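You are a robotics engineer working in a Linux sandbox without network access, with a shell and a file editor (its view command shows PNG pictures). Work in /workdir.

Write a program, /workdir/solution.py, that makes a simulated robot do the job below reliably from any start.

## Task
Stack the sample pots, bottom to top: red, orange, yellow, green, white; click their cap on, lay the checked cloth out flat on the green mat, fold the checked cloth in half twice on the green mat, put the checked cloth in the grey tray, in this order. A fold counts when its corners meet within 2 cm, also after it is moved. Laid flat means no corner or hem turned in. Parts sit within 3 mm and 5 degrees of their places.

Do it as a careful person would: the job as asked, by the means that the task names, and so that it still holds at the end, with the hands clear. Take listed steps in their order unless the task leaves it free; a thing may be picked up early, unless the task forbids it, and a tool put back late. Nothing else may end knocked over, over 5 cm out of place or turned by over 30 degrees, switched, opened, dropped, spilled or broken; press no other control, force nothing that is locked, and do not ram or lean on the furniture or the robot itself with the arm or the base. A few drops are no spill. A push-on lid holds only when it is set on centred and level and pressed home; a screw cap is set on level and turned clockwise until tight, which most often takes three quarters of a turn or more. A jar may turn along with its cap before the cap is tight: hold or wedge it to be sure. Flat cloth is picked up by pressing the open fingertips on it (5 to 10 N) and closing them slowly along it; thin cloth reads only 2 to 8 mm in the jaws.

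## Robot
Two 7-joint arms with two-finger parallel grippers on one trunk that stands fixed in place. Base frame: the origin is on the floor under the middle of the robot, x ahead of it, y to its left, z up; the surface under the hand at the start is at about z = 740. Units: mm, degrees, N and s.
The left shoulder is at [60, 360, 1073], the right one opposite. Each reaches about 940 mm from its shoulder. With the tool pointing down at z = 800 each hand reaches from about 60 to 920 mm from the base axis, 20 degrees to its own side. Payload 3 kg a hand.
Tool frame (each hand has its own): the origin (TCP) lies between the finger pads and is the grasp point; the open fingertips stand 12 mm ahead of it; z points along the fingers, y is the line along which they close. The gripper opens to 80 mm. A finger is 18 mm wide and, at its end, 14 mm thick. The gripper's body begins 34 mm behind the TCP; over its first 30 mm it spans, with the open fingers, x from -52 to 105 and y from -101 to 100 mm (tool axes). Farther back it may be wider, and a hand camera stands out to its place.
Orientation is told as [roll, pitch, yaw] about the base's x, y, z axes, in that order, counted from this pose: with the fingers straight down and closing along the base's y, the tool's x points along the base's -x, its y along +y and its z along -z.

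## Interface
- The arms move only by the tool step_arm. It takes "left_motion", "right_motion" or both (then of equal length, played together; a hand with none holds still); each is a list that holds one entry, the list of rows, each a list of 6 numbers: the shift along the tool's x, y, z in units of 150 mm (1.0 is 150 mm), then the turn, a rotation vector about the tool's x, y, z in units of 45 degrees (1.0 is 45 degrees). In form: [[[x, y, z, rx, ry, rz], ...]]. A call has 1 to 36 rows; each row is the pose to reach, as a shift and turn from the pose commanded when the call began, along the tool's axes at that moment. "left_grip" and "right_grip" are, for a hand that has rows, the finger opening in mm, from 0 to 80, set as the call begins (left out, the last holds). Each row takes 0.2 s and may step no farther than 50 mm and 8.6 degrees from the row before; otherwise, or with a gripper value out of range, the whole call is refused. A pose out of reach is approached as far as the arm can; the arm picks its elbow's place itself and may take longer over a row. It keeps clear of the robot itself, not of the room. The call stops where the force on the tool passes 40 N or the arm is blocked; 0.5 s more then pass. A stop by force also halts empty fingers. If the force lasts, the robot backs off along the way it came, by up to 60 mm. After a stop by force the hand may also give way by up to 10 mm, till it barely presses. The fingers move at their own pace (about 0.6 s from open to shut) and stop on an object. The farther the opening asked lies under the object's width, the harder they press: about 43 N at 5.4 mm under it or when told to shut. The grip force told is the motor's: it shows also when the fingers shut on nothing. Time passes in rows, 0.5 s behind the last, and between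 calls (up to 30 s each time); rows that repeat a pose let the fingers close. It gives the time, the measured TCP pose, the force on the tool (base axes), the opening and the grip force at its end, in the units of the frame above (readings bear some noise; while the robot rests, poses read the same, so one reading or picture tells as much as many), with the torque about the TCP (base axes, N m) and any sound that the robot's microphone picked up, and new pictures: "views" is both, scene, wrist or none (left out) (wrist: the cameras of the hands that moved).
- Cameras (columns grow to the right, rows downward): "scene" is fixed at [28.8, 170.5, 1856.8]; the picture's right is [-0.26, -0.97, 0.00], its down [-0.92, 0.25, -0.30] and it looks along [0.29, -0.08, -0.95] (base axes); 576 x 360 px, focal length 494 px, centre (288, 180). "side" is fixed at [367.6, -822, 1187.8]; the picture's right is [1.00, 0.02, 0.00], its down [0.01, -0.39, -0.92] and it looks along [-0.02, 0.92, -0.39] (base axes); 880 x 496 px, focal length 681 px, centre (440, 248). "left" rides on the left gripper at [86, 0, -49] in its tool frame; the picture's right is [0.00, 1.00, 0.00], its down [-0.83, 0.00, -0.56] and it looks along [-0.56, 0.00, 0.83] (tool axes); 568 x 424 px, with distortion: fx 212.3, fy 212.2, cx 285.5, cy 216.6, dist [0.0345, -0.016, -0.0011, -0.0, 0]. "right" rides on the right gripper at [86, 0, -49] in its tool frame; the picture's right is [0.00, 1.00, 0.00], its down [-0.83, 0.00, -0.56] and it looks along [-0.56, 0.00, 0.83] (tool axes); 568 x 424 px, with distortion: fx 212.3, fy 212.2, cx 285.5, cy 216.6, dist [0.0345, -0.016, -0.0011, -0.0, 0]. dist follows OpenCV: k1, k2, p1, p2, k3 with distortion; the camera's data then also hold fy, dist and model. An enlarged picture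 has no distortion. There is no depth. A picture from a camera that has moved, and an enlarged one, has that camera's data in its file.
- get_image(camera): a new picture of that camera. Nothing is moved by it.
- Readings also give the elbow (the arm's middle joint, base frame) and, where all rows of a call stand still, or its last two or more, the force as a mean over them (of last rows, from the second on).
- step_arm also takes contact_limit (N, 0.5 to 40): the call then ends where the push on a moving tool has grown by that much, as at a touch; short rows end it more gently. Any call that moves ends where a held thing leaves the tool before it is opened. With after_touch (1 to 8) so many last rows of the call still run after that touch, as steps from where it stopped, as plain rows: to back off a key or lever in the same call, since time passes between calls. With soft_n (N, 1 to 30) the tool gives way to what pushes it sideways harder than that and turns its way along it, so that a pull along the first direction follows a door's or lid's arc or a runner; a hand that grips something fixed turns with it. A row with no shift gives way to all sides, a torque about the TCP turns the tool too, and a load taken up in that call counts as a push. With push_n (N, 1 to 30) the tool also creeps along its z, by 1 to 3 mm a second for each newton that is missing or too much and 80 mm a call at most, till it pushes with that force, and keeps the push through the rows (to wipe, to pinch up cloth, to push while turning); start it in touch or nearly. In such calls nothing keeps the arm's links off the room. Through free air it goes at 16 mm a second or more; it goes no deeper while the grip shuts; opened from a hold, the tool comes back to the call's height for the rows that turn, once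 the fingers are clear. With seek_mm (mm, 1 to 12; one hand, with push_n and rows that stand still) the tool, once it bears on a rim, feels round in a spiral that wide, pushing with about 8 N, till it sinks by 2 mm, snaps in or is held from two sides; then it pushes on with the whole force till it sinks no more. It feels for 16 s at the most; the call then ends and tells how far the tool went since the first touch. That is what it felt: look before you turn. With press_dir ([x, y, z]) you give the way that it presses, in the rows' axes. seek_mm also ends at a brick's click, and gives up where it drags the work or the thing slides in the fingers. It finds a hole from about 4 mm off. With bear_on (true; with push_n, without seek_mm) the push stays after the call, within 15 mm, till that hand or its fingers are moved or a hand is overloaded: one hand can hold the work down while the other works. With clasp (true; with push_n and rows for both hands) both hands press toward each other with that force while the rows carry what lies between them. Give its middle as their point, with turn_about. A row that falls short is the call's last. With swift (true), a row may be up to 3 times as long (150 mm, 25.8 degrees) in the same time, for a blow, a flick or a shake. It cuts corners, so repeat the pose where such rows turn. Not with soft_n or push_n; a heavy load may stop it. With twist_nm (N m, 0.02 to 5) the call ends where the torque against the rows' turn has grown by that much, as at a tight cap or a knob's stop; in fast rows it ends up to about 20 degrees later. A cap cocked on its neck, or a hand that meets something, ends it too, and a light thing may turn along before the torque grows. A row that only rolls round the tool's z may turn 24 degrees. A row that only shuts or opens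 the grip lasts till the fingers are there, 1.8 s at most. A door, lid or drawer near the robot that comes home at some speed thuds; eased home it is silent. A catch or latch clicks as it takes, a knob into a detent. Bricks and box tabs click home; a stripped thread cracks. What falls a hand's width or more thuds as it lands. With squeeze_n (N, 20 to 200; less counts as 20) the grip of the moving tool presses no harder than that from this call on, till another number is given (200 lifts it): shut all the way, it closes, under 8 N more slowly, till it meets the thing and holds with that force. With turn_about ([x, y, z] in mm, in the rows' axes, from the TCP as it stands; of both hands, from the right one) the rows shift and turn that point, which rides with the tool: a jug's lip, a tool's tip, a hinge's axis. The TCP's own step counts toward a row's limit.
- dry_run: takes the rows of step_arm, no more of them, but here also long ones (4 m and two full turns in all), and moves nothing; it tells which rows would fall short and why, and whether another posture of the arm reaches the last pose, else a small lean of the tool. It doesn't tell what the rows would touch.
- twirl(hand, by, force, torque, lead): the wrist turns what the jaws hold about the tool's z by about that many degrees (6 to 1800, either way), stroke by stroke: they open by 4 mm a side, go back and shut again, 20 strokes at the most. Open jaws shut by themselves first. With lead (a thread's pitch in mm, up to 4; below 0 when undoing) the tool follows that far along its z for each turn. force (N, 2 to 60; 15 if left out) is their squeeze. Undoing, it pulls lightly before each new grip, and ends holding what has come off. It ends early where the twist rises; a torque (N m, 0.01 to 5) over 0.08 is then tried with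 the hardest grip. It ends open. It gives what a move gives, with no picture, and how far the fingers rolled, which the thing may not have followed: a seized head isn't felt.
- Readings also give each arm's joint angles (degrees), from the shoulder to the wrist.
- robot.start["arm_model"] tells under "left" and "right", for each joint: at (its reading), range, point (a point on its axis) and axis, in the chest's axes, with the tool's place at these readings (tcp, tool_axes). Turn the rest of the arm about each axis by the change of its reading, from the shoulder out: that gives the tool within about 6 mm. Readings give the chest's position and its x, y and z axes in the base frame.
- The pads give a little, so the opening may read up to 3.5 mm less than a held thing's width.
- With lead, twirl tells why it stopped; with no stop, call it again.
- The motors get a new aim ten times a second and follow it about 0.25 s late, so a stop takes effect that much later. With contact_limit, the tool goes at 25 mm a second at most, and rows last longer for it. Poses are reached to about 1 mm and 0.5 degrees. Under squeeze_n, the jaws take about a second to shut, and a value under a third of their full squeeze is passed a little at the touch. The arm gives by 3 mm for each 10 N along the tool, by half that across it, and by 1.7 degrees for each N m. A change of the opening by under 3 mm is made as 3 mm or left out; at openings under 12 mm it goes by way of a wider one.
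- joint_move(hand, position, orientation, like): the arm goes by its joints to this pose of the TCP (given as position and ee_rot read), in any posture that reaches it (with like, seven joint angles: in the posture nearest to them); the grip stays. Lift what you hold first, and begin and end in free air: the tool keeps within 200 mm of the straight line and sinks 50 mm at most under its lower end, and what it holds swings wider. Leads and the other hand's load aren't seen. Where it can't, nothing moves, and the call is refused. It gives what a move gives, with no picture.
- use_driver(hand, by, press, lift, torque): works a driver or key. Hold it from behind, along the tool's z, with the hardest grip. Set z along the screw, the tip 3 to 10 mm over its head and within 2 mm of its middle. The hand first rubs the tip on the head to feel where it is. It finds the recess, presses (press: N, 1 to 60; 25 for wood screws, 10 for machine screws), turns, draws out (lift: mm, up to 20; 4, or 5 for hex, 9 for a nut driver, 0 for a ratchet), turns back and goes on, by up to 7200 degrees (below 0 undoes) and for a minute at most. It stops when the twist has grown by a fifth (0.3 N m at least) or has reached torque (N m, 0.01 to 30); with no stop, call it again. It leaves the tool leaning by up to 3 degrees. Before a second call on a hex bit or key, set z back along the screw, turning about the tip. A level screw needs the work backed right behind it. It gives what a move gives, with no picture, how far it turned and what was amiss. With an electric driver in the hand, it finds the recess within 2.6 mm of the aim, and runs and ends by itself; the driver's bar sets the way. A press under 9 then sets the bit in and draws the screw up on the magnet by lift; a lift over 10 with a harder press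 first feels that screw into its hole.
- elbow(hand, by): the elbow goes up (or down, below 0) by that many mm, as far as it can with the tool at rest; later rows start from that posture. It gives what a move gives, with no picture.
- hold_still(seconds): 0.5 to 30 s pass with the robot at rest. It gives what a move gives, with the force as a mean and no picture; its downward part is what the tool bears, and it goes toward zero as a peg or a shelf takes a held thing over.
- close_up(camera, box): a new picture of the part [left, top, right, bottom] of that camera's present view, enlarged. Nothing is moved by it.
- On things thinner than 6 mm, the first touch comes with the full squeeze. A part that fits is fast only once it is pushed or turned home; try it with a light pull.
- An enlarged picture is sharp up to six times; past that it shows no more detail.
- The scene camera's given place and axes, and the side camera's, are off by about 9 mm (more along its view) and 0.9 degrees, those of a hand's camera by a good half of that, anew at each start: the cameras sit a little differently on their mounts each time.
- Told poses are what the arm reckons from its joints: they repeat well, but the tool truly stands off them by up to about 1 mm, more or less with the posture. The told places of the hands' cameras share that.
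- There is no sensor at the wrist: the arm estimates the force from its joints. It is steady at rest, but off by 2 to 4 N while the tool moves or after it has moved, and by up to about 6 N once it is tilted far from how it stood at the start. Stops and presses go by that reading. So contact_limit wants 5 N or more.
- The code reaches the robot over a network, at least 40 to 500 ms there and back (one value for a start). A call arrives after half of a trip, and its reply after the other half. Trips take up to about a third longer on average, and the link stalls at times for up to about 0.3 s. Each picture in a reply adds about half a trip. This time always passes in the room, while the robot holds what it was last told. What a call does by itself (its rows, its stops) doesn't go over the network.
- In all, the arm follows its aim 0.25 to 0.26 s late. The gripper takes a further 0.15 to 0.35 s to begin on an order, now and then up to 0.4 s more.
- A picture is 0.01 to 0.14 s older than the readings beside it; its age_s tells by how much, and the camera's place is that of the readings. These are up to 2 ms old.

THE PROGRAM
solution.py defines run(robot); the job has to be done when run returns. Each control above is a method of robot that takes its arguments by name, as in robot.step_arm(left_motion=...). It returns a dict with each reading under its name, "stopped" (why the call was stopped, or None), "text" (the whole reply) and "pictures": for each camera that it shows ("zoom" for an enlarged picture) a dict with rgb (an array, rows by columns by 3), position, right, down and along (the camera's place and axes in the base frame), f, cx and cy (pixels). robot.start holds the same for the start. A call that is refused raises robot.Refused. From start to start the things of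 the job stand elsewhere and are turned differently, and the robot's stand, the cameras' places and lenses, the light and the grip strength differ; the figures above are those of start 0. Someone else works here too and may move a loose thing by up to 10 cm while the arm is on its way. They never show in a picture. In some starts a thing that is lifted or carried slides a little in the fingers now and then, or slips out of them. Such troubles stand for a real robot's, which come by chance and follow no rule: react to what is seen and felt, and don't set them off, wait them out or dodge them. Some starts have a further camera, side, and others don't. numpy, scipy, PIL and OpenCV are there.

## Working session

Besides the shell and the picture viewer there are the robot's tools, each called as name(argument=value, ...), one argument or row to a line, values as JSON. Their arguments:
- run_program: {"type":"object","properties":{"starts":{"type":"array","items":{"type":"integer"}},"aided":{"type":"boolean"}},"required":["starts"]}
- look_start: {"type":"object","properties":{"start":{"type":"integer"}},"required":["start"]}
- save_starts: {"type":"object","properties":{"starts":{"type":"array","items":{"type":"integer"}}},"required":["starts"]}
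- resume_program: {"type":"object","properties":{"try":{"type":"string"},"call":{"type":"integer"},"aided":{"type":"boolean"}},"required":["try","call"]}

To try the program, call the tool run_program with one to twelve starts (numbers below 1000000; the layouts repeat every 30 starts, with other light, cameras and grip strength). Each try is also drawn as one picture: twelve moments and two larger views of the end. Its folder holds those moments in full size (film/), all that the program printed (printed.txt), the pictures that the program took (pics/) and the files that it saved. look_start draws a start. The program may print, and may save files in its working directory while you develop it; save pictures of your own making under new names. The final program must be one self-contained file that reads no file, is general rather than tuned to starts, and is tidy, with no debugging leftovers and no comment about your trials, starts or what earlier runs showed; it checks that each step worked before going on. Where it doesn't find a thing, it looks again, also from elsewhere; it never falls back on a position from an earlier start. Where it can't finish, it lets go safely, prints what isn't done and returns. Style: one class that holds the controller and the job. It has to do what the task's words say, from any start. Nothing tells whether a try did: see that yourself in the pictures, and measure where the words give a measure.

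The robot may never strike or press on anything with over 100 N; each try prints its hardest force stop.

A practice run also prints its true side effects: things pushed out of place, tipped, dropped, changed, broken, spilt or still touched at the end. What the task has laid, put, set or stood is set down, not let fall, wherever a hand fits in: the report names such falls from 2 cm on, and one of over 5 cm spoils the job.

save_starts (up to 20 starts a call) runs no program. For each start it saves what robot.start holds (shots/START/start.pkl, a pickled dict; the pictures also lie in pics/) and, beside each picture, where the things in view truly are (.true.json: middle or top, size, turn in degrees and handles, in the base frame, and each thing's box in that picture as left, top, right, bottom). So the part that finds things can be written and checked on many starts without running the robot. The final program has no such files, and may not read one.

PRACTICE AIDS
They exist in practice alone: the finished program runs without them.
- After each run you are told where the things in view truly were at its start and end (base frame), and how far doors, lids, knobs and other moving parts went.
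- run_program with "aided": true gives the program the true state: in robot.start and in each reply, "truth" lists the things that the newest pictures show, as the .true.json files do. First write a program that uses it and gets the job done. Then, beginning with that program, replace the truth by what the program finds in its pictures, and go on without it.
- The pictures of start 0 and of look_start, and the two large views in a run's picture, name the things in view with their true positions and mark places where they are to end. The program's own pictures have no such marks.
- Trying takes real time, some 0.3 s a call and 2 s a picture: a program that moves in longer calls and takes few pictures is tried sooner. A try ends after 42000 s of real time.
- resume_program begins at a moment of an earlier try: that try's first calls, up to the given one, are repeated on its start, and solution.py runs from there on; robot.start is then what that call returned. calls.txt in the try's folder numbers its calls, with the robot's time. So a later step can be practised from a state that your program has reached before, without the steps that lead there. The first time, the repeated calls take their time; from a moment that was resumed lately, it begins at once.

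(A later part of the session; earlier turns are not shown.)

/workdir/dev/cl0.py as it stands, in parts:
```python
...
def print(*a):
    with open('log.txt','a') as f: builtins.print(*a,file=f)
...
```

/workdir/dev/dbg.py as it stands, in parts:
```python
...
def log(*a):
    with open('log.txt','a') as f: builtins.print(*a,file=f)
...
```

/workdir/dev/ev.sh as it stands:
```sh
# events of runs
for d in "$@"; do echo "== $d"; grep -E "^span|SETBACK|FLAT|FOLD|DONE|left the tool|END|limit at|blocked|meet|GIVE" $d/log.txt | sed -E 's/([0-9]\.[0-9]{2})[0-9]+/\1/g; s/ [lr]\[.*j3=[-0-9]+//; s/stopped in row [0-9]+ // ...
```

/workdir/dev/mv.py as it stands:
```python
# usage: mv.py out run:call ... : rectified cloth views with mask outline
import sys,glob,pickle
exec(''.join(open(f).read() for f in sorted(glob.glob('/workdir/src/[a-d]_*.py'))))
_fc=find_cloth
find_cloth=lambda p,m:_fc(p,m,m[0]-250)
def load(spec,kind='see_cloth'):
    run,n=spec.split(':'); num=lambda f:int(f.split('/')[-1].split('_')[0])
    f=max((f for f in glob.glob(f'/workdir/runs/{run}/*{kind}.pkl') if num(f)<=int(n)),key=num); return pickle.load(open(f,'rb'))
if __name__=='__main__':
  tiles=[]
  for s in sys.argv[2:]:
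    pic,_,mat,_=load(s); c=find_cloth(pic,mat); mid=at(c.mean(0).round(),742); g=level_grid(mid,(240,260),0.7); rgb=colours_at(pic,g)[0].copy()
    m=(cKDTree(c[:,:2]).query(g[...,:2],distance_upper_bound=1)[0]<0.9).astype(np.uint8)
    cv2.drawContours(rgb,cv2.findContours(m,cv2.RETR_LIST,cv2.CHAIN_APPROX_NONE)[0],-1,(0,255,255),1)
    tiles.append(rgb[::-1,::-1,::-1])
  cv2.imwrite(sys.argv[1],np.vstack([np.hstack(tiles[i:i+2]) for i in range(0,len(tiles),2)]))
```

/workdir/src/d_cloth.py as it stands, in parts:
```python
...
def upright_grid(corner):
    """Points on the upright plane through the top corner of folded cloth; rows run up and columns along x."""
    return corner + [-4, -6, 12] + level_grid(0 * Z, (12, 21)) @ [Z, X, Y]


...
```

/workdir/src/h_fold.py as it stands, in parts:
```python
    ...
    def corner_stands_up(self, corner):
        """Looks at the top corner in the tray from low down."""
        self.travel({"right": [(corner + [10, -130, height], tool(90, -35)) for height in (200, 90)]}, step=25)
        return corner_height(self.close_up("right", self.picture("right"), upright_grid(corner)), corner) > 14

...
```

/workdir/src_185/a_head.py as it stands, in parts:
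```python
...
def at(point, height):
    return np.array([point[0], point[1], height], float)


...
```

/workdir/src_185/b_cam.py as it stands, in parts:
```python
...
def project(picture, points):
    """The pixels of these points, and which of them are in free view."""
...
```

run_program(
  starts=[300,303,306,309,312,315,318,321,324,327],
)

```text
start 300: the program ran to its end; ended at 3696 s after 1981 calls; force stops 0; side effects: none; picture: runs/185_start300/film.png
truly, at the start (base frame, mm): red sample pot middle [400.0, -55.0, 760.0], turned -60.0 degrees; orange sample pot middle [297.0, -209.0, 760.0], turned -106.0 degrees; yellow sample pot middle [383.0, -254.0, 760.0], turned -173.0 degrees; green sample pot middle [391.0, -165.0, 760.0], turned -12.0 degrees; white sample pot middle [306.0, -25.0, 760.0], turned -89.0 degrees; black pot cap middle [299.0, -120.0, 748.0], turned -164.0 degrees; checked cloth middle [446.0, 252.0, 763.0], its own corners [[419.0, 197.0, 741.0], [489.0, 141.0, 741.0], [401.0, 228.0, 800.0], [364.0, 399.0, 741.0]], 19% lying open; green mat top [498.0, 295.0, 740.0], turned -90.0 degrees; grey tray top [573.0, -145.0, 744.0], turned -90.0 degrees; grey tray middle [573.0, -145.0, 755.0], turned -90.0 degrees
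truly, at the end (base frame, mm): red sample pot middle [752.0, -217.0, 760.0], turned -110.0 degrees; orange sample pot middle [753.0, -218.0, 794.0], turned -155.0 degrees; yellow sample pot middle [753.0, -217.0, 828.0], turned 138.0 degrees; green sample pot middle [753.0, -217.0, 862.0], turned -62.0 degrees; white sample pot middle [753.0, -217.0, 896.0], turned -138.0 degrees; black pot cap middle [753.0, -217.0, 919.0], turned 146.0 degrees; checked cloth middle [439.0, 224.0, 752.0], its own corners [[522.0, 140.0, 762.0], [337.0, 375.0, 746.0], [524.0, 129.0, 749.0], [459.0, 261.0, 774.0]], 28% lying open; green mat top [498.0, 295.0, 740.0], turned -90.0 degrees; grey tray top [573.0, -145.0, 744.0], turned -90.0 degrees; grey tray middle [573.0, -145.0, 755.0], turned -90.0 degrees; yellow t-shirt middle [392.0, 744.0, 770.0], its own corners (two of the hem, then the upper outer ends) [[314.0, 765.0, 742.0], [380.0, 716.0, 744.0], [379.0, 659.0, 741.0], [337.0, 834.0, 741.0]], the middle of its top edge [490.0, 720.0, 749.0], 17% lying open
Stopped, because practice time is over. Not done: laying out and folding the cloth, and putting it in the tray.

start 303: the program ran to its end; ended at 3190 s after 1583 calls; force stops 0; side effects: none; picture: runs/185_start303/film.png
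truly, at the start (base frame, mm): red sample pot middle [404.0, -155.0, 760.0], turned -146.0 degrees; orange sample pot middle [307.0, -307.0, 760.0], turned 158.0 degrees; yellow sample pot middle [388.0, -306.0, 760.0], turned -86.0 degrees; green sample pot middle [391.0, -233.0, 760.0], turned -90.0 degrees; white sample pot middle [314.0, -147.0, 760.0], turned 46.0 degrees; black pot cap middle [311.0, -230.0, 748.0], turned 179.0 degrees; checked cloth middle [459.0, 93.0, 766.0], its own corners [[442.0, 54.0, 741.0], [490.0, -5.0, 743.0], [411.0, 74.0, 766.0], [412.0, 249.0, 741.0]], 16% lying open; green mat top [498.0, 195.0, 740.0], turned -90.0 degrees; grey tray top [573.0, -245.0, 744.0], turned -90.0 degrees; grey tray middle [573.0, -245.0, 755.0], turned -90.0 degrees
truly, at the end (base frame, mm): red sample pot middle [753.0, -315.0, 760.0], turned 134.0 degrees; orange sample pot middle [753.0, -315.0, 794.0], turned 107.0 degrees; yellow sample pot middle [753.0, -314.0, 828.0], turned -91.0 degrees; green sample pot middle [753.0, -315.0, 862.0], turned -141.0 degrees; white sample pot middle [754.0, -315.0, 896.0], turned 25.0 degrees; black pot cap middle [754.0, -315.0, 919.0], turned 129.0 degrees; checked cloth middle [432.0, 233.0, 746.0], its own corners [[597.0, 177.0, 763.0], [442.0, 240.0, 742.0], [433.0, 462.0, 741.0], [602.0, 165.0, 752.0]], 50% lying open; green mat top [498.0, 195.0, 740.0], turned -90.0 degrees; grey tray top [573.0, -245.0, 744.0], turned -90.0 degrees; grey tray middle [573.0, -245.0, 755.0], turned -90.0 degrees; yellow t-shirt middle [392.0, 644.0, 770.0], its own corners (two of the hem, then the upper outer ends) [[314.0, 665.0, 742.0], [380.0, 616.0, 744.0], [379.0, 559.0, 741.0], [337.0, 734.0, 741.0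]], the middle of its top edge [490.0, 620.0, 749.0], 17% lying open
Stopped, because practice time is over. Not done: laying out and folding the cloth, and putting it in the tray.

start 306: the program ran to its end; ended at 894 s after 493 calls; force stops 0; side effects: none; picture: runs/185_start306/film.png
truly, at the start (base frame, mm): red sample pot middle [392.0, -43.0, 760.0], turned 30.0 degrees; orange sample pot middle [314.0, -246.0, 760.0], turned 132.0 degrees; yellow sample pot middle [403.0, -243.0, 760.0], turned -93.0 degrees; green sample pot middle [412.0, -149.0, 760.0], turned -87.0 degrees; white sample pot middle [304.0, -15.0, 760.0], turned -69.0 degrees; black pot cap middle [310.0, -146.0, 748.0], turned -174.0 degrees; checked cloth middle [447.0, 276.0, 764.0], its own corners [[430.0, 242.0, 741.0], [486.0, 166.0, 743.0], [386.0, 268.0, 741.0], [451.0, 454.0, 742.0]], 18% lying open; green mat top [498.0, 295.0, 740.0], turned -90.0 degrees; grey tray top [573.0, -145.0, 744.0], turned -90.0 degrees; grey tray middle [573.0, -145.0, 755.0], turned -90.0 degrees
truly, at the end (base frame, mm): red sample pot middle [752.0, -216.0, 760.0], turned -20.0 degrees; orange sample pot middle [752.0, -216.0, 794.0], turned 83.0 degrees; yellow sample pot middle [752.0, -216.0, 828.0], turned -143.0 degrees; green sample pot middle [752.0, -215.0, 862.0], turned -137.0 degrees; white sample pot middle [751.0, -215.0, 896.0], turned -119.0 degrees; black pot cap middle [751.0, -215.0, 919.0], turned 136.0 degrees; checked cloth middle [583.0, -146.0, 748.0], its own corners [[511.0, -39.0, 752.0], [513.0, -37.0, 751.0], [520.0, -36.0, 745.0], [518.0, -39.0, 755.0]], 26% lying open; green mat top [498.0, 295.0, 740.0], turned -90.0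 degrees; grey tray top [573.0, -145.0, 744.0], turned -90.0 degrees; grey tray middle [573.0, -145.0, 755.0], turned -90.0 degrees; yellow t-shirt middle [392.0, 744.0, 770.0], its own corners (two of the hem, then the upper outer ends) [[314.0, 765.0, 742.0], [380.0, 716.0, 744.0], [379.0, 659.0, 741.0], [337.0, 834.0, 741.0]], the middle of its top edge [490.0, 720.0, 749.0], 17% lying open

start 309: the program ran to its end; ended at 3657 s after 1848 calls; force stops 6, the hardest at 57 N; side effects: none; picture: runs/185_start309/film.png
truly, at the start (base frame, mm): red sample pot middle [386.0, 20.0, 760.0], turned -73.0 degrees; orange sample pot middle [314.0, -199.0, 760.0], turned 72.0 degrees; yellow sample pot middle [406.0, -162.0, 760.0], turned -93.0 degrees; green sample pot middle [413.0, -77.0, 760.0], turned -88.0 degrees; white sample pot middle [262.0, 60.0, 760.0], turned 131.0 degrees; black pot cap middle [288.0, -67.0, 748.0], turned -142.0 degrees; checked cloth middle [490.0, 307.0, 764.0], its own corners [[453.0, 265.0, 741.0], [519.0, 190.0, 741.0], [453.0, 317.0, 784.0], [506.0, 480.0, 741.0]], 19% lying open; grey tray top [573.0, -95.0, 744.0], turned -90.0 degrees; grey tray middle [573.0, -95.0, 755.0], turned -90.0 degrees
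truly, at the end (base frame, mm): red sample pot middle [751.0, -166.0, 760.0], turned -122.0 degrees; orange sample pot middle [751.0, -167.0, 794.0], turned 22.0 degrees; yellow sample pot middle [751.0, -166.0, 828.0], turned -158.0 degrees; green sample pot middle [751.0, -166.0, 862.0], turned -138.0 degrees; white sample pot middle [752.0, -166.0, 896.0], turned 80.0 degrees; black pot cap middle [752.0, -166.0, 919.0], turned 174.0 degrees; checked cloth middle [558.0, 205.0, 759.0], its own corners [[477.0, 221.0, 741.0], [499.0, 286.0, 750.0], [488.0, 285.0, 742.0], [495.0, 247.0, 741.0]], 15% lying open; green mat top [498.0, 345.0, 740.0], turned -90.0 degrees; grey tray top [573.0, -95.0, 744.0], turned -90.0 degrees; grey tray middle [573.0, -95.0, 755.0], turned -90.0 degrees; yellow t-shirt middle [392.0, 794.0, 770.0], its own corners (two of the hem, then the upper outer ends) [[314.0, 815.0, 742.0], [381.0, 766.0, 744.0], [379.0, 709.0, 741.0], [337.0, 884.0, 741.0]], the middle of its top edge [490.0, 770.0, 749.0], 17% lying open
Stopped, because practice time is over. Not done: laying out and folding the cloth, and putting it in the tray.

start 312: the program ran to its end; ended at 3373 s after 1805 calls; force stops 1, the hardest at 48 N; side effects: none; picture: runs/185_start312/film.png
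truly, at the start (base frame, mm): red sample pot middle [380.0, -41.0, 760.0], turned -5.0 degrees; orange sample pot middle [320.0, -223.0, 760.0], turned -92.0 degrees; yellow sample pot middle [400.0, -261.0, 760.0], turned 175.0 degrees; green sample pot middle [391.0, -147.0, 760.0], turned -163.0 degrees; white sample pot middle [264.0, -24.0, 760.0], turned -32.0 degrees; black pot cap middle [298.0, -110.0, 748.0], turned -164.0 degrees; checked cloth middle [447.0, 317.0, 761.0], its own corners [[434.0, 281.0, 741.0], [499.0, 214.0, 741.0], [414.0, 279.0, 747.0], [380.0, 483.0, 741.0]], 18% lying open; green mat top [498.0, 295.0, 740.0], turned -90.0 degrees; grey tray top [573.0, -145.0, 744.0], turned -90.0 degrees; grey tray middle [573.0, -145.0, 755.0], turned -90.0 degrees; yellow t-shirt middle [392.0, 744.0, 770.0], its own corners (two of the hem, then the upper outer ends) [[314.0, 765.0, 742.0], [380.0, 716.0, 744.0], [379.0, 659.0, 741.0], [337.0, 834.0, 741.0]], the middle of its top edge [490.0, 720.0, 749.0], 17% lying open
truly, at the end (base frame, mm): red sample pot middle [753.0, -215.0, 760.0], turned -55.0 degrees; orange sample pot middle [753.0, -216.0, 794.0], turned -142.0 degrees; yellow sample pot middle [752.0, -216.0, 828.0], turned 125.0 degrees; green sample pot middle [752.0, -216.0, 862.0], turned 148.0 degrees; white sample pot middle [752.0, -216.0, 896.0], turned -82.0 degrees; black pot cap middle [752.0, -216.0, 919.0], turned 146.0 degrees; checked cloth middle [413.0, 155.0, 745.0], its own corners [[342.0, 259.0, 751.0], [344.0, 254.0, 741.0], [306.0, 242.0, 741.0], [343.0, 256.0, 750.0]], 27% lying open; green mat top [498.0, 295.0, 740.0], turned -90.0 degrees; grey tray top [573.0, -145.0, 744.0], turned -90.0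 degrees; grey tray middle [573.0, -145.0, 755.0], turned -90.0 degrees; yellow t-shirt middle [392.0, 744.0, 770.0], its own corners (two of the hem, then the upper outer ends) [[314.0, 765.0, 742.0], [380.0, 716.0, 744.0], [379.0, 659.0, 741.0], [337.0, 834.0, 741.0]], the middle of its top edge [490.0, 720.0, 749.0], 17% lying open
Stopped, because practice time is over. Not done: laying out and folding the cloth, and putting it in the tray.

start 315: the program ran to its end; ended at 3704 s after 2104 calls; force stops 7, the hardest at 59 N; side effects: none; picture: runs/185_start315/film.png
truly, at the start (base frame, mm): red sample pot middle [401.0, -118.0, 760.0], turned -76.0 degrees; orange sample pot middle [314.0, -325.0, 760.0], turned -94.0 degrees; yellow sample pot middle [399.0, -311.0, 760.0], turned -105.0 degrees; green sample pot middle [391.0, -213.0, 760.0], turned -176.0 degrees; white sample pot middle [299.0, -105.0, 760.0], turned 33.0 degrees; black pot cap middle [300.0, -225.0, 748.0], turned 90.0 degrees; checked cloth middle [437.0, 205.0, 765.0], its own corners [[424.0, 166.0, 741.0], [497.0, 114.0, 742.0], [389.0, 197.0, 773.0], [390.0, 382.0, 741.0]], 18% lying open; green mat top [498.0, 195.0, 740.0], turned -90.0 degrees; grey tray top [573.0, -245.0, 744.0], turned -90.0 degrees; grey tray middle [573.0, -245.0, 755.0], turned -90.0 degrees
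truly, at the end (base frame, mm): red sample pot middle [753.0, -316.0, 760.0], turned -126.0 degrees; orange sample pot middle [754.0, -316.0, 794.0], turned -145.0 degrees; yellow sample pot middle [754.0, -316.0, 828.0], turned -155.0 degrees; green sample pot middle [754.0, -315.0, 862.0], turned 135.0 degrees; white sample pot middle [753.0, -316.0, 896.0], turned -17.0 degrees; black pot cap middle [753.0, -316.0, 919.0], turned 42.0 degrees; checked cloth middle [487.0, 241.0, 743.0], its own corners [[295.0, 261.0, 741.0], [604.0, 389.0, 743.0], [601.0, 387.0, 757.0], [305.0, 257.0, 751.0]], 46% lying open; green mat top [498.0, 195.0, 740.0], turned -90.0 degrees; grey tray top [573.0, -245.0, 744.0], turned -90.0 degrees; grey tray middle [573.0, -245.0, 755.0], turned -90.0 degrees; yellow t-shirt middle [392.0, 644.0, 770.0], its own corners (two of the hem, then the upper outer ends) [[314.0, 665.0, 742.0], [380.0, 616.0, 744.0], [379.0, 559.0, 741.0], [337.0, 734.0, 741.0]], the middle of its top edge [490.0, 620.0, 749.0], 17% lying open
Stopped, because practice time is over. Not done: laying out and folding the cloth, and putting it in the tray.

start 318: the program ran to its end; ended at 3210 s after 1726 calls; force stops 3, the hardest at 59 N; side effects: none; picture: runs/185_start318/film.png
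truly, at the start (base frame, mm): red sample pot middle [409.0, -18.0, 760.0], turned -89.0 degrees; orange sample pot middle [302.0, -277.0, 760.0], turned -150.0 degrees; yellow sample pot middle [396.0, -226.0, 760.0], turned 165.0 degrees; green sample pot middle [368.0, -137.0, 760.0], turned -38.0 degrees; white sample pot middle [307.0, -9.0, 760.0], turned -45.0 degrees; black pot cap middle [274.0, -120.0, 748.0], turned 140.0 degrees; checked cloth middle [413.0, 290.0, 766.0], its own corners [[378.0, 261.0, 741.0], [457.0, 184.0, 741.0], [371.0, 227.0, 756.0], [360.0, 468.0, 741.0]], 18% lying open; green mat top [498.0, 295.0, 740.0], turned -90.0 degrees; grey tray top [573.0, -145.0, 744.0], turned -90.0 degrees; grey tray middle [573.0, -145.0, 755.0], turned -90.0 degrees
truly, at the end (base frame, mm): red sample pot middle [751.0, -217.0, 760.0], turned -139.0 degrees; orange sample pot middle [751.0, -217.0, 794.0], turned 159.0 degrees; yellow sample pot middle [750.0, -218.0, 828.0], turned 116.0 degrees; green sample pot middle [751.0, -218.0, 862.0], turned -88.0 degrees; white sample pot middle [751.0, -218.0, 896.0], turned -95.0 degrees; black pot cap middle [751.0, -218.0, 919.0], turned 90.0 degrees; checked cloth middle [431.0, 242.0, 746.0], its own corners [[348.0, 463.0, 773.0], [564.0, 243.0, 747.0], [598.0, 186.0, 764.0], [542.0, 127.0, 748.0]], 38% lying open; green mat top [498.0, 295.0, 740.0], turned -90.0 degrees; grey tray top [573.0, -145.0, 744.0], turned -90.0 degrees; grey tray middle [573.0, -145.0, 755.0], turned -90.0 degrees; yellow t-shirt middle [392.0, 744.0, 770.0], its own corners (two of the hem, then the upper outer ends) [[314.0, 765.0, 742.0], [380.0, 716.0, 744.0], [379.0, 659.0, 741.0], [337.0, 834.0, 741.0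]], the middle of its top edge [490.0, 720.0, 749.0], 17% lying open
Stopped, because practice time is over. Not done: laying out and folding the cloth, and putting it in the tray.

start 321: the program ran to its end; ended at 3752 s after 1725 calls; force stops 2, the hardest at 62 N; side effects: none; picture: runs/185_start321/film.png
truly, at the start (base frame, mm): red sample pot middle [401.0, -18.0, 760.0], turned -23.0 degrees; orange sample pot middle [294.0, -238.0, 760.0], turned -176.0 degrees; yellow sample pot middle [369.0, -230.0, 760.0], turned -85.0 degrees; green sample pot middle [387.0, -123.0, 760.0], turned -99.0 degrees; white sample pot middle [325.0, -16.0, 760.0], turned -88.0 degrees; black pot cap middle [300.0, -136.0, 748.0], turned 172.0 degrees; checked cloth middle [449.0, 333.0, 765.0], its own corners [[417.0, 290.0, 741.0], [493.0, 234.0, 742.0], [399.0, 317.0, 754.0], [412.0, 499.0, 741.0]], 19% lying open; green mat top [498.0, 295.0, 740.0], turned -90.0 degrees; grey tray top [573.0, -145.0, 744.0], turned -90.0 degrees; grey tray middle [573.0, -145.0, 755.0], turned -90.0 degrees
truly, at the end (base frame, mm): red sample pot middle [753.0, -214.0, 760.0], turned -73.0 degrees; orange sample pot middle [754.0, -215.0, 794.0], turned 134.0 degrees; yellow sample pot middle [753.0, -214.0, 828.0], turned -134.0 degrees; green sample pot middle [754.0, -213.0, 862.0], turned -148.0 degrees; white sample pot middle [754.0, -213.0, 896.0], turned -138.0 degrees; black pot cap middle [754.0, -213.0, 919.0], turned 122.0 degrees; checked cloth middle [423.0, 161.0, 744.0], its own corners [[354.0, 269.0, 741.0], [351.0, 263.0, 755.0], [342.0, 263.0, 742.0], [345.0, 263.0, 741.0]], 26% lying open; green mat top [498.0, 295.0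, 740.0], turned -90.0 degrees; grey tray top [573.0, -145.0, 744.0], turned -90.0 degrees; grey tray middle [573.0, -145.0, 755.0], turned -90.0 degrees; yellow t-shirt middle [391.0, 745.0, 770.0], its own corners (two of the hem, then the upper outer ends) [[314.0, 766.0, 742.0], [380.0, 716.0, 744.0], [379.0, 659.0, 741.0], [336.0, 834.0, 741.0]], the middle of its top edge [490.0, 720.0, 749.0], 17% lying open
Stopped, because practice time is over. Not done: laying out and folding the cloth, and putting it in the tray.

start 324: the program ran to its end; ended at 3187 s after 1678 calls; force stops 2, the hardest at 68 N; side effects: none; picture: runs/185_start324/film.png
truly, at the start (base frame, mm): red sample pot middle [389.0, -51.0, 760.0], turned -12.0 degrees; orange sample pot middle [294.0, -242.0, 760.0], turned 154.0 degrees; yellow sample pot middle [376.0, -233.0, 760.0], turned -87.0 degrees; green sample pot middle [399.0, -152.0, 760.0], turned -107.0 degrees; white sample pot middle [307.0, -43.0, 760.0], turned -96.0 degrees; black pot cap middle [321.0, -131.0, 748.0], turned -180.0 degrees; checked cloth middle [438.0, 253.0, 766.0], its own corners [[409.0, 212.0, 741.0], [462.0, 155.0, 745.0], [395.0, 291.0, 760.0], [436.0, 432.0, 741.0]], 17% lying open; green mat top [498.0, 295.0, 740.0], turned -90.0 degrees; grey tray top [573.0, -145.0, 744.0], turned -90.0 degrees; grey tray middle [573.0, -145.0, 755.0], turned -90.0 degrees
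truly, at the end (base frame, mm): red sample pot middle [751.0, -217.0, 760.0], turned -62.0 degrees; orange sample pot middle [750.0, -217.0, 794.0], turned 104.0 degrees; yellow sample pot middle [750.0, -218.0, 828.0], turned -152.0 degrees; green sample pot middle [750.0, -219.0, 862.0], turned -158.0 degrees; white sample pot middle [750.0, -219.0, 896.0], turned -146.0 degrees; black pot cap middle [750.0, -219.0, 919.0], turned 140.0 degrees; checked cloth middle [430.0, 233.0, 747.0], its own corners [[544.0, 234.0, 747.0], [328.0, 438.0, 741.0], [520.0, 92.0, 748.0], [604.0, 172.0, 741.0]], 39% lying open; green mat top [498.0, 295.0, 740.0], turned -90.0 degrees; grey tray top [573.0, -145.0, 744.0], turned -90.0 degrees; grey tray middle [573.0, -145.0, 755.0], turned -90.0 degrees; yellow t-shirt middle [392.0, 744.0, 770.0], its own corners (two of the hem, then the upper outer ends) [[314.0, 765.0, 742.0], [380.0, 716.0, 744.0], [379.0, 659.0, 741.0], [337.0, 834.0, 741.0]], the middle of its top edge [490.0, 720.0, 749.0], 17% lying open
Stopped, because practice time is over. Not done: laying out and folding the cloth, and putting it in the tray.

start 327: the program ran to its end; ended at 2514 s after 1322 calls; force stops 0; side effects: none; picture: runs/185_start327/film.png
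truly, at the start (base frame, mm): red sample pot middle [410.0, -17.0, 760.0], turned -80.0 degrees; orange sample pot middle [312.0, -222.0, 760.0], turned -1.0 degrees; yellow sample pot middle [408.0, -235.0, 760.0], turned -109.0 degrees; green sample pot middle [407.0, -132.0, 760.0], turned -88.0 degrees; white sample pot middle [313.0, -56.0, 760.0], turned -20.0 degrees; black pot cap middle [337.0, -138.0, 748.0], turned 175.0 degrees; checked cloth middle [466.0, 286.0, 767.0], its own corners [[449.0, 243.0, 741.0], [499.0, 182.0, 742.0], [406.0, 264.0, 771.0], [491.0, 458.0, 748.0]], 17% lying open; grey tray top [573.0, -145.0, 744.0], turned -90.0 degrees; grey tray middle [573.0, -145.0, 755.0], turned -90.0 degrees
truly, at the end (base frame, mm): red sample pot middle [755.0, -215.0, 760.0], turned -130.0 degrees; orange sample pot middle [755.0, -215.0, 794.0], turned -52.0 degrees; yellow sample pot middle [755.0, -215.0, 828.0], turned 149.0 degrees; green sample pot middle [755.0, -215.0, 862.0], turned -139.0 degrees; white sample pot middle [755.0, -216.0, 896.0], turned -56.0 degrees; black pot cap middle [755.0, -216.0, 919.0], turned 125.0 degrees; checked cloth middle [581.0, -150.0, 748.0], its own corners [[514.0, -42.0, 745.0], [515.0, -47.0, 755.0], [503.0, -45.0, 751.0], [507.0, -44.0, 752.0]], 26% lying open; green mat top [498.0, 295.0, 740.0], turned -90.0 degrees; grey tray top [573.0, -145.0, 744.0], turned -90.0 degrees; grey tray middle [573.0, -145.0, 755.0], turned -90.0 degrees; yellow t-shirt middle [392.0, 744.0, 770.0], its own corners (two of the hem, then the upper outer ends) [[314.0, 765.0, 742.0], [380.0, 716.0, 744.0], [379.0, 659.0, 741.0], [337.0, 834.0, 741.0]], the middle of its top edge [490.0, 720.0, 749.0],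 17% lying open
```

```bash
cd /workdir; cat src/*.py > solution.py; python3 dev/ev.py runs/185_start* | sed -E 's/\([0-9]+\) //g; s/(cast|insp|swap)#[0-9]+/\1/g; s/#[0-9]+uncurl:F[0-9]+ //g; s/stopped in row [0-9]+ //g'
```

```text
185_start300 |#142 fl cast #198! the cloth slipped out of a hand fl cast #238! no second corner came to lie open fl cast #274! no second corner came to lie open fl cast sp481 fl swap sp345 lay#359 sp370 u u s s s lay#430 sp368 u u dr insp u u s insp u s FOLD1#546 sf8 sf9 FOLD2#581 shake_out#626 fl cast sp476 fl sp385 lay#726 sp370 u u s s s s lay#801 sp369 u u s s s insp u insp FOLD1#895 shake_out#930 fl cast sp482 fl swap sp385 tips#1034 sp362 u u s s s s tips#1109 sp370 u u s s s s insp u insp u dr lay#1228 sp368 u u s s s s insp FOLD1#1308 shake_out#1343 fl cast #1399! no second corner came to lie open fl cast sp481 fl sp387 lay#1473 sp369 u u s s s s lay#1548 sp369 u u s s s s insp u lay#1641 sp369 u u s s s s s s insp FOLD1#1729 sf8 sf9 FOLD2#1764 #1806! the ridge did not reach the left hand shake_out#1815 fl cast #1871! no second corner came to lie open fl cast sp258 fl sp406 fl sp397 #1973GIVEUP practice time is over
185_start303 |#156 fl cast sp455 fl sp431 fl cast sp398 lay#288 sp370 u u s insp u insp FOLD1#371 sf6 sf3 FOLD2#406 sf16 shake_out#451 fl cast sp371 tips#536 sp370 u u lay#589 sp369 u u s s s s insp u insp FOLD1#687 sf6 sf5 FOLD2#722 shake_out#767 fl cast sp370 fl sp321 fl sp336 fl sp394 fl cast sp318 fl sp374 fl sp391 fl sp409 fl cast #1062! no second corner came to lie open fl cast sp464 fl sp385 lay#1156 sp369 u u s s tips#1223 sp368 u u s s insp u insp FOLD1#1313 sf3 sf3 FOLD2#1347 shake_out#1392 fl cast sp281 fl sp398 fl sp309 fl sp393 fl cast sp431 #1575GIVEUP practice time is over
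185_start306 |#142 fl cast sp482 fl sp324 fl sp377 dr lay#245 sp368 u u s s s dr insp u insp u FOLD1#356 sf3 sf6 FOLD2#391 sf10 s sf10 dr sf9 PUT#449 s sf7 #486DONE 883.6
185_start309 |#128 fl cast sp482 fl sp388 dr lay#209 sp370 u u s s s insp u lay#298 sp369 u u s insp u u s insp u FOLD1#403 sf6 sf5 FOLD2#438 shake_out#481 fl cast #537! no second corner came to lie open fl cast sp301 fl sp428 fl sp374 fl cast sp480 fl sp373 lay#718 sp368 u u s s s s s tips#796 sp368 u u s s dr insp u insp u lay#907 sp369 u u s s s s s insp u u insp FOLD1#1015 shake_out#1050 fl cast sp480 fl sp391 dr lay#1168 sp369 u u s s s s tips#1243 sp369 u u s s dr insp u insp FOLD1#1341 shake_out#1376 fl cast sp428 fl sp449 fl cast sp482 fl sp376 dr lay#1566 sp368 u u s s insp u insp u FOLD1#1665 sf6 sf4 FOLD2#1700 sf11 s sf9 dr sf10 PUT#1758 s sf7 sf7 u sf5 FETCH#1813 #1844REDO 3652.0 #1844GIVEUP practice time is over
185_start312 |#142 fl cast sp315 fl sp286 fl sp442 fl cast #280! no second corner came to lie open fl cast sp440 fl sp419 fl cast sp482 fl swap sp367 lay#448 sp369 u u s s s s lay#523 sp369 u u s s insp u u insp FOLD1#622 sf5 sf10 FOLD2#657 shake_out#708 fl cast sp481 fl sp382 lay#802 sp369 u u s insp u u s insp FOLD1#902 sf5 sf7 FOLD2#937 shake_out#980 fl cast sp352 fl sp287 dr lay#1092 sp368 u u s s s s lay#1167 sp368 u u insp u u s s s s insp FOLD1#1274 sf7 sf6 FOLD2#1309 shake_out#1354 fl cast sp363 fl sp264 fl sp391 fl sp324 fl cast #1544stretch:LEFT sp333 #1545! the cloth slipped out of a hand fl cast sp473 fl sp384 lay#1623 sp369 u u s s s s insp u insp FOLD1#1720 sf5 sf9 FOLD2#1755 #1801GIVEUP practice time is over
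185_start315 |#156 fl cast sp481 fl swap sp436 lay#230 sp369 u u s s insp FOLD1#302 sf5 sf8 FOLD2#337 shake_out#384 fl cast #445! no second corner came to lie open fl cast sp403 fl sp382 tips#520 sp338 u u tips#572 sp369 u u tips#625 sp367 u u s s s s s lay#704 sp370 u u tips#757 sp368 u u fl cast sp381 tips#860 sp370 u u lay#913 sp369 u u tips#963 sp368 u u lay#1016 sp369 u u lay#1069 sp369 u u s s s s dr insp FOLD1#1157 sf6 sf8 FOLD2#1192 shake_out#1237 fl cast sp482 fl sp381 lay#1331 sp369 u u s s s s lay#1406 sp369 u u s s s s insp u u insp u lay#1524 sp369 u u s s s s s s insp FOLD1#1612 sf7 sf6 FOLD2#1647 sf13 s sf12 dr sf12 PUT#1707 s FETCH#1744 #1776REDO 3117.6 fl cast sp432 fl sp287 fl sp357 lay#1868 sp368 u u s s s s s lay#1945 sp370 u u s insp u u u s insp u u FOLD1#2067 #2100GIVEUP practice time is over
185_start318 |#142 fl cast sp324 fl sp394 fl sp465 fl cast sp482 fl sp387 lay#318 sp369 u u s s s s insp FOLD1#398 sf5 sf8 FOLD2#433 shake_out#480 fl cast sp354 fl sp370 fl #605gather:F52 sp366 fl sp318 fl cast #674! no second corner came to lie open fl cast sp479 fl sp379 lay#748 sp369 u u s s s insp FOLD1#824 sf5 sf7 FOLD2#859 shake_out#906 fl #944gather:F47 cast sp449 fl sp355 fl sp423 fl cast sp479 fl sp392 lay#1118 sp370 u u s s s s lay#1193 sp369 u u s s s s lay#1268 sp367 u u s s s s insp u insp u FOLD1#1375 sf6 sf4 FOLD2#1410 sf16 shake_out#1455 fl cast #1516! no second corner came to lie open fl cast #1565! no second corner came to lie open fl cast sp476 fl sp385 fl sp400 fl cast sp483 #1718GIVEUP practice time is over
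185_start321 |#142 fl cast sp482 fl sp384 dr s s s s dr FOLD1#249 sf5 sf4 FOLD2#284 sf12 s shake_out#334 fl cast #391! no second corner came to lie open fl cast sp480 fl sp334 fl sp375 lay#493 sp369 u u s s s lay#564 sp368 u u s s insp u u insp u lay#674 sp369 u u s s s insp u u insp FOLD1#777 sf8 sf7 FOLD2#812 sf21 shake_out#855 fl cast #916! no second corner came to lie open fl cast #952! no second corner came to lie open fl cast sp443 fl sp363 dr lay#1038 sp369 u u s s s s lay#1113 sp369 u u s s s s insp u insp u FOLD1#1220 sf5 sf9 FOLD2#1255 sf10 s sf10 dr sf10 PUT#1313 s sf13 sf13 FETCH#1353 #1385REDO 3018.8 fl cast sp483 fl sp400 lay#1461 sp369 u u s s s s lay#1536 sp370 u u s s insp u u insp u FOLD1#1644 sf6 sf4 FOLD2#1679 #1721GIVEUP practice time is over
185_start324 |#142 fl cast #174! no second corner came to lie open fl #191gather:F43 cast sp482 fl swap #242stretch:LEFT sp290 #243! the cloth slipped out of a hand fl cast sp481 fl sp332 fl sp305 fl sp477 fl cast sp481 fl sp380 lay#451 sp369 u u s s s s lay#526 sp369 u u s s s insp u u insp FOLD1#628 sf6 sf5 FOLD2#663 sf15 shake_out#706 fl cast sp355 fl sp375 fl sp369 fl sp427 fl cast sp368 lay#912 sp369 u u insp u insp u FOLD1#997 sf6 sf7 FOLD2#1032 sf15 shake_out#1075 fl cast sp318 fl sp429 fl sp402 fl cast sp481 fl sp394 lay#1269 sp368 u u s insp u insp FOLD1#1352 sf6 sf7 FOLD2#1387 sf13 s sf12 dr sf12 PUT#1447 s FETCH#1484 #1515REDO 2889.7 fl cast #1547hover:MEET #1547hover:OOR #1547! the right hand does not reach the cloth fl cast #1587! no second corner came to lie open fl cast #1623! no second corner came to lie open fl cast sp481 #1670GIVEUP practice time is over
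185_start327 #87! the yellow part does not sit right |#171 fl cast sp478 fl sp398 fl sp478 fl cast sp480 fl sp336 fl sp361 tips#380 sp359 u u s s dr insp u u lay#482 sp369 u u tips#535 sp356 u u s s s insp u insp u lay#642 sp369 u u tips#695 sp347 u u s s s s dr insp u insp u FOLD1#810 sf6 sf6 FOLD2#845 #887! the ridge did not reach the left hand shake_out#896 fl cast sp375 fl sp347 fl sp352 dr lay#1047 sp368 u u s s s s s s s dr insp u u insp u FOLD1#1183 sf8 sf4 FOLD2#1218 sf12 s sf12 dr sf12 PUT#1278 s sf11 #1315DONE 2503.5
```

```bash
cd /workdir; cat > dev/f2log.py <<'E'
import sys,re
for r in sys.argv[1:]:
    L=open(r+'/log.txt').read().split('\n')
    for i,l in enumerate(L):
        if l=='DO fold_second':
            d=[];o='';res=[];n=None;g=''
            for m in L[i+1:i+140]:
                if m.startswith('#') and n is None: n=m.split()[0]
                if m.startswith('drawn'): d.append(m[6:])
                if m.startswith('jaws'): o=m[5:]
                if 'carry<hang' in m: g=' '.join(re.findall(r' (o[\d.]+ g\d+)',m))
                if m.startswith(('cloth','shortfall','SETB')): res.append(m.replace('cloth ','').replace('shortfall','sf')[:48])
                if m.startswith('DO'): res.append(m[3:8]); break
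            print(r[-12:].replace('_start','/'),n,len(d),d[-1] if d else '',o,'|',g,*res)
E
python3 dev/f2log.py runs/185_* runs/184_*
```

```text
185/300 #584 7 [22.4 28.2] 4.8 2.2 | o4.5 g6 o2.2 g41 0.28 [214 219 202 183] 0.973 [16, 10, 5]  shake
185/300 #1767 10 [15.  -5.1]  |  SETBACK the ridge did not reach the left hand 0.168 [157 225 202 171] 0.68 [59, 50, 26]  shake
185/303 #409 7 [36.7 34.8] 4.8 3.6 | o4.1 g39 o3.6 g32 0.274 [211 215 191 183] 0.993 [14, 3, 2]  sf 16.1 shake
185/303 #725 7 [39.2 44. ] 4.1 3.6 | o4.1 g39 o3.6 g37 0.278 [211 219 197 182] 0.985 [18, 3, 2]  shake
185/303 #1350 7 [22.7 36.9] 4.6 3.6 | o4.6 g6 o3.4 g36 0.282 [212 219 207 182] 0.972 [27, 6, 4]  shake
185/306 #394 6 [35.  30.2] 4.9 3.5 | o4.7 g11 o3.4 g38 0.268 [209 214 187 181] 0.995 [8, 3, 2]  sf 10.1 smoot
185/309 #441 6 [34.6 27.1] 5.0 2.0 | o4.8 g7 o2.0 g31 0.279 [204 230 195 185] 0.975 [14, 8, 7]  shake
185/309 #1703 6 [36.1 29.8] 4.8 3.8 | o4.2 g31 o3.8 g26 0.271 [209 217 188 183] 0.989 [9, 4, 3]  sf 11.6 smoot
185/312 #660 10 [39.4 21.3] 3.9 4.1 | o3.2 g24 o4.0 g17 0.295 [209 234 224 181] 0.952 [37, 4, 3]  shake
185/312 #940 6 [33.7 24.9] 11.4 3.9 | o4.2 g24 o3.8 g22 0.278 [209 224 190 186] 0.987 [13, 7, 4]  shake
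185/312 #1312 7 [37.2 27.4] 4.8 2.4 | o4.7 g7 o2.2 g23 0.276 [213 216 195 182] 0.988 [14, 9, 4]  shake
185/312 #1758 8 [18.1 23.7] 3.5 2.2 | o3.3 g24 o2.2 g23
185/315 #340 8 [35.1 38.2] 4.6 3.5 | o4.5 g9 o3.5 g26 0.281 [211 219 200 183] 0.986 [18, 3, 2]  shake
185/315 #1195 7 [26.9 34.7] 5.0 3.8 | o4.6 g8 o3.7 g27 0.285 [211 225 208 180] 0.973 [27, 4, 3]  shake
185/315 #1650 7 [25.6 26.5] 4.6 1.9 | o4.3 g6 o1.8 g32 0.267 [209 214 187 182] 0.985 [8, 7, 3]  sf 13.0 smoot
185/318 #436 8 [32.9 28.2] 5.3 2.1 | o4.8 g6 o2.1 g28 0.276 [210 221 187 187] 0.986 [11, 9, 6]  shake
185/318 #862 8 [42.1 22.3] 11.3 4.1 | o11.3 g29 o3.9 g23 0.352 [210 322 247 271] 0.737 [92, 72, 62]  shake
185/318 #1413 7 [38.1 28.5] 4.8 3.7 | o4.1 g29 o3.7 g29 0.271 [210 215 188 184] 0.991 [7, 3, 2]  sf 16.8 shake
185/321 #287 6 [31.2 32.4] 5.2 2.2 | o5.0 g8 o2.1 g38 0.276 [214 215 192 181] 0.991 [12, 5, 4]  sf 12.7 smoot
185/321 #815 6 [35.  27.6] 4.9 3.5 | o3.9 g6 o3.4 g37 0.265 [212 217 190 182] 0.957 [16, 10, 9]  sf 21.8 shake
185/321 #1258 6 [32.2 24.6] 5.0 3.5 | o5.0 g7 o3.4 g36 0.262 [209 215 182 181] 0.98 [7, 7, 3]  sf 10.7 smoot
185/321 #1682 6 [25.8 32.7] 4.3 3.5 | o4.2 g40 o3.5 g37
185/324 #666 6 [29.9 33. ] 4.3 3.4 | o4.0 g37 o3.4 g37 0.269 [210 213 189 181] 0.992 [7, 3, 2]  sf 15.3 shake
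185/324 #1035 6 [30.7 32.1] 4.0 3.7 | o4.0 g37 o3.7 g32 0.273 [211 215 189 182] 0.995 [9, 3, 2]  sf 15.4 shake
185/324 #1390 7 [28.  34.1] 4.7 3.7 | o4.7 g8 o3.7 g33 0.273 [211 213 190 183] 0.996 [5, 4, 4]  sf 13.1 smoot
185/327 #848 10 [12.3 11.7]  |  SETBACK the ridge did not reach the left hand 0.201 [220 135 225 232] 0.714 [83, 55, 49]  shake
185/327 #1221 7 [29.4 28.6] 5.5 4.1 | o5.2 g4 o4.1 g22 0.27 [211 213 188 182] 0.995 [8, 4, 2]  sf 12.6 smoot
184/290 #660 6 [23.2 33.6] 5.2 4.6 | o5.2 g3 o4.3 g15 0.277 [214 213 194 184] 0.992 [11, 4, 3]  shake
184/290 #994 6 [31.5 32. ] 5.2 4.1 | o4.9 g20 o4.1 g20 0.27 [213 212 188 182] 0.992 [6, 4, 3]  sf 9.7 smoot
184/291 #359 6 [35.  30.3] 4.8 3.9 | o4.5 g28 o3.7 g25 0.268 [210 215 186 182] 0.992 [10, 3, 2]  sf 8.7 smoot
184/292 #452 6 [32.  31.6] 4.7 3.4 | o4.3 g42 o3.4 g39 0.269 [210 212 187 182] 0.995 [8, 4, 3]  sf 9.8 smoot
184/293 #341 6 [50.4 26.9]  |  SETBACK stopped in row 1 (left hand): the held t 0.155 [208 147 193 144] 0.747 [48, 38, 22]  shake
184/293 #743 6 [33.  23.2] 5.7 3.5 | o5.1 g5 o3.4 g34 0.273 [210 216 190 182] 0.992 [10, 3, 3]  sf 15.8 shake
184/293 #1009 6 [32.8 22.4] 5.5 3.6 | o5.3 g6 o3.6 g31 0.269 [211 212 185 183] 0.998 [7, 3, 3]  sf 10.6 smoot
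```

```bash
cd /workdir; cat > /tmp/c.py <<'E'
import re,glob
R=[]
for f in sorted(glob.glob('runs/1[2-8]*/log.txt')):
    L=open(f).read().split('\n')
    for i,l in enumerate(L):
        m=re.match(r'(cloth|intray) (0\.\d+) \[ *(\d+) +(\d+) +(\d+) +(\d+)\] ([\d.]+) .* top(\d+) d\[(.*)\]',l)
        if m:
            d=eval('['+m[9]+']'); s=[int(m[k]) for k in (3,4,5,6)]
            if 195<s[0]<228 and 195<s[1]<232 and 165<s[2]<204 and 165<s[3]<200:
                sf=[x.split()[1] for x in L[i+1:i+3] if x.startswith('shortfall')]
                R.append((m[1][0],max(d),*s,m[7][1:],sf[0] if sf else '-'))
R=sorted(set(R)); print(len(R))
for k in 'ci':
    print(k,' | '.join('m%d %d %d %d %d %s sf%s'%r[1:] for r in R if r[0]==k and (r[1]>=15 or r[-1]!='-' and float(r[-1])>11.5)))
E
python3 /tmp/c.py; for s in 300 309; do grep -B1 "DO shake_out" runs/185_start$s/log.txt | grep "^cloth 0.[45]"; done; for s in 309 315 321 324 327 306; do echo $s $(grep -E "^(intray|jaws corner)" runs/185_start$s/log.txt | cut -c1-40); done; grep -A8 "^#326 " runs/185_start321/log.txt | grep -v "^#"; grep -c "overview<tend" runs/185*/log.txt | cut -d: -f2 | tr '\n' ' '
cat > /tmp/v.py <<'E'
import sys,re; sys.path.insert(0,'/workdir/dev')
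from mv import *
T=[];U=[]
for s,n in ((309,1813),(315,1744),(321,1353),(324,1484)):
    p=load(f'185_start{s}:{n}')[0]; T.append(cv2.resize(p['rgb'][::-1,::-1,::-1],(400,360)))
for s in (309,321,327):
  for f in sorted(glob.glob(f'/workdir/runs/185_start{s}/*corner_stands_up.pkl'))[1::2]:
      p,_,mat,po=pickle.load(open(f,'rb')); c=at(po['right'][0]-[10,-130,0],744); a=p['rgb'][...,::-1].copy(); g=upright_grid(c); px=project(p,g[[0,0,-1,-1],[0,-1,-1,0]])[0]
      cv2.polylines(a,[px.astype(np.int32)],True,(0,255,255)); U.append(cv2.resize(a[::-1,::-1],(400,290)))
cv2.imwrite('/workdir/pics/m.png',np.vstack([np.hstack(T),np.hstack(U[:4])]))
E
python3 /tmp/v.py
```

```text
212
c m10 210 215 187 182 .993 sf12.4 | m11 210 215 187 182 .996 sf12.1 | m11 210 216 189 184 .0 sf14.0 | m11 211 215 190 184 .996 sf14.1 | m12 211 215 190 185 .998 sf13.9 | m13 210 215 187 182 .992 sf12.7 | m15 208 211 184 182 .999 sf- | m15 210 215 185 182 .994 sf- | m15 211 211 187 182 .992 sf11.2 | m15 211 213 185 182 .995 sf- | m15 211 216 190 182 .998 sf15.1 | m15 211 217 188 183 .998 sf12.5 | m15 211 231 199 183 .887 sf- | m15 212 212 185 182 .994 sf8.1 | m15 212 213 185 181 .993 sf10.1 | m15 213 212 186 181 .991 sf10.5 | m15 213 215 185 181 .991 sf9.4 | m16 208 217 187 181 .996 sf12.2 | m16 209 216 189 182 .992 sf12.2 | m16 210 217 190 183 .996 sf15.3 | m16 211 214 184 180 .996 sf8.6 | m16 211 214 184 181 .993 sf8.3 | m16 211 216 191 182 .992 sf15.4 | m16 211 216 191 182 .994 sf15.3 | m16 211 218 190 183 .994 sf12.4 | m16 213 213 186 181 .989 sf10.8 | m16 213 214 186 182 .989 sf9.2 | m17 210 214 186 183 .992 sf10.9 | m17 210 216 184 182 .997 sf9.9 | m17 211 212 184 181 .995 sf7.1 | m17 211 212 185 183 .997 sf7.9 | m17 211 213 184 182 .999 sf8.3 | m17 211 216 191 182 .992 sf15.2 | m17 211 217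 190 182 .994 sf12.8 | m17 211 217 191 182 .994 sf14.7 | m17 211 217 191 182 .994 sf14.8 | m17 211 218 190 183 .998 sf12.5 | m17 212 212 183 181 .996 sf7.0 | m18 208 213 185 181 .998 sf14.5 | m18 209 213 185 182 .993 sf14.2 | m18 209 216 189 182 .991 sf12.4 | m18 210 214 186 182 .992 sf10.8 | m18 210 214 191 182 .997 sf13.8 | m18 210 215 188 188 .995 sf- | m18 210 217 186 182 .995 sf- | m18 211 215 184 181 .991 sf8.7 | m18 211 215 189 188 .99 sf- | m18 211 216 191 182 .995 sf13.1 | m18 211 217 192 181 .999 sf14.5 | m18 212 212 183 182 .994 sf7.2 | m18 212 216 191 181 .995 sf15.4 | m19 210 215 191 181 .995 sf14.5 | m19 210 215 191 182 .997 sf13.8 | m19 210 216 190 182 .992 sf15.7 | m19 210 216 191 181 .998 sf14.6 | m19 211 215 188 189 .991 sf- | m19 211 215 191 181 .999 sf14.1 | m19 211 215 192 182 .995 sf14.8 | m19 211 216 189 182 .992 sf15.7 | m19 211 216 192 182 .996 sf14.3 | m19 212 215 191 181 .991 sf16.4 | m20 209 213 185 182 .001 sf10.7 | m20 210 212 187 183 .998 sf11.1 | m20 210 215 191 181 .995 sf14.9 | m20 211 212 185 183 .996 sf8.0 | m20 211 216 191 182 .995 sf13.2 | m20 212 215 191 181 .989 sf16.0 | m20 212 216 191 181 .99 sf16.4 | m21 210 216 192 182 .992 sf15.6 | m21 211 216 192 182 .992 sf15.7 | m21 211 217 191 182 .995 sf14.8 | m21 212 221 187 182 .986 sf- | m22 208 218 182 185 .986 sf- | m22 209 213 185 182 .993 sf14.2 | m22 209 216 192 184 .993 sf16.6 | m22 209 216 192 184 .993 sf16.8 | m22 210 225 188 190 .973 sf- | m22 213 216 193 187 .985 sf- | m22 216 214 189 181 .974 sf- | m23 210 212 187 182 .998 sf11.2 | m23 210 216 191 182 .99 sf16.1 | m23 212 217 192 184 .986 sf- | m23 213 217 201 184 .991 sf- | m24 203 216 188 184 .981 sf- | m24 207 217 190 185 .983 sf- | m24 210 221 190 186 .985 sf- | m24 211 216 191 181 .993 sf15.1 | m25 204 219 191 184 .99 sf-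 | m25 210 216 191 181 .993 sf13.1 | m25 213 221 191 182 .988 sf13.5 | m25 215 212 190 186 .988 sf17.0 | m25 215 213 190 186 .988 sf17.0 | m27 209 221 200 187 .98 sf- | m27 216 224 194 182 .979 sf- | m28 211 216 191 182 .992 sf13.0 | m28 212 211 191 183 .987 sf19.9 | m30 214 220 188 182 .978 sf- | m31 211 220 187 191 .983 sf- | m33 213 228 195 185 .975 sf-
i m11 211 213 182 173 .436 sf25.1 | m15 211 211 192 172 .421 sf11.7 | m15 211 211 192 173 .421 sf- | m15 211 220 188 178 .451 sf- | m15 212 219 190 183 .437 sf10.1 | m15 214 214 191 178 .432 sf- | m15 215 210 194 176 .419 sf8.3 | m15 215 210 194 177 .418 sf- | m15 216 206 187 166 .758 sf16.4 | m15 216 215 194 177 .425 sf- | m16 199 228 184 181 .783 sf- | m16 203 227 187 180 .778 sf- | m16 210 221 190 180 .448 sf- | m16 210 221 190 180 .45 sf12.6 | m16 210 222 190 180 .449 sf- | m16 211 218 187 184 .44 sf11.5 | m16 211 218 189 182 .439 sf- | m16 212 219 190 182 .437 sf- | m16 213 216 191 181 .781 sf20.1 | m17 206 213 190 169 .399 sf4.0 | m17 211 212 191 174 .42 sf- | m17 211 216 192 181 .437 sf- | m17 215 210 194 177 .417 sf- | m18 198 224 186 177 .764 sf- | m18 208 224 177 178 .755 sf13.7 | m19 210 214 184 178 .409 sf- | m19 210 214 193 171 .41 sf- | m19 210 219 187 184 .438 sf- | m19 214 228 176 174 .738 sf13.0 | m20 208 227 183 184 .72 sf- | m20 212 212 187 175 .41 sf- | m20 212 213 186 178 .414 sf- | m20 212 213 187 176 .408 sf- | m20 213 212 188 175 .407 sf- | m20 213 212 188 176 .409 sf- | m21 205 213 180 173 .404 sf- | m21 210 222 189 177 .752 sf16.2 | m21 214 220 187 180 .421 sf- | m21 215 218 187 181 .421 sf10.0 | m22 204 224 188 175 .76 sf- | m24 212 216 189 181 .754 sf23.1 | m25 211 223 171 183 .727 sf12.3 | m27 212 219 180 181 .752 sf15.5
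cloth 0.493 [214 213 367 332] 0.954 [14, 11, 10] 
cloth 0.486 [215 213 370 327] 0.94 [18, 12, 12] 
cloth 0.497 [215 211 372 334] 0.953 [14, 12, 10] 
cloth 0.505 [213 212 367 341] 0.97 [10, 9, 8] 
309 intray 0.112 [208 211 193 176] 0.417 [16 intray 0.112 [209 211 192 176] 0.418 [17 jaws corner_height 19 intray 0.116 [211 207 190 181] 0.434 [20 jaws corner_height 17 intray 0.116 [208 210 190 181] 0.433 [20
315 intray 0.117 [203 226 193 182] 0.419 [21 intray 0.117 [204 227 195 179] 0.419 [20 intray 0.117 [203 227 195 179] 0.419 [21
321 intray 0.097 [210 213 189 172] 0.368 [18 intray 0.097 [209 215 189 172] 0.366 [18 jaws corner_height 18 intray 0.097 [209 215 189 171] 0.365 [19
324 intray 0.108 [191 229 199 177] 0.394 [21 intray 0.108 [191 229 200 177] 0.396 [21 intray 0.108 [191 229 200 177] 0.395 [22
327 intray 0.11 [213 211 195 174] 0.407 [14, intray 0.111 [213 211 194 174] 0.409 [14 jaws corner_height 11
306 intray 0.11 [211 212 189 177] 0.41 [20, intray 0.111 [210 212 189 178] 0.412 [20 jaws corner_height 11
cloth 0.276 [214 215 192 181] 0.991 [12, 5, 4] 
shortfall 12.7
DO smooth
67 47 15 66 57 63 51 60 49 42 
```

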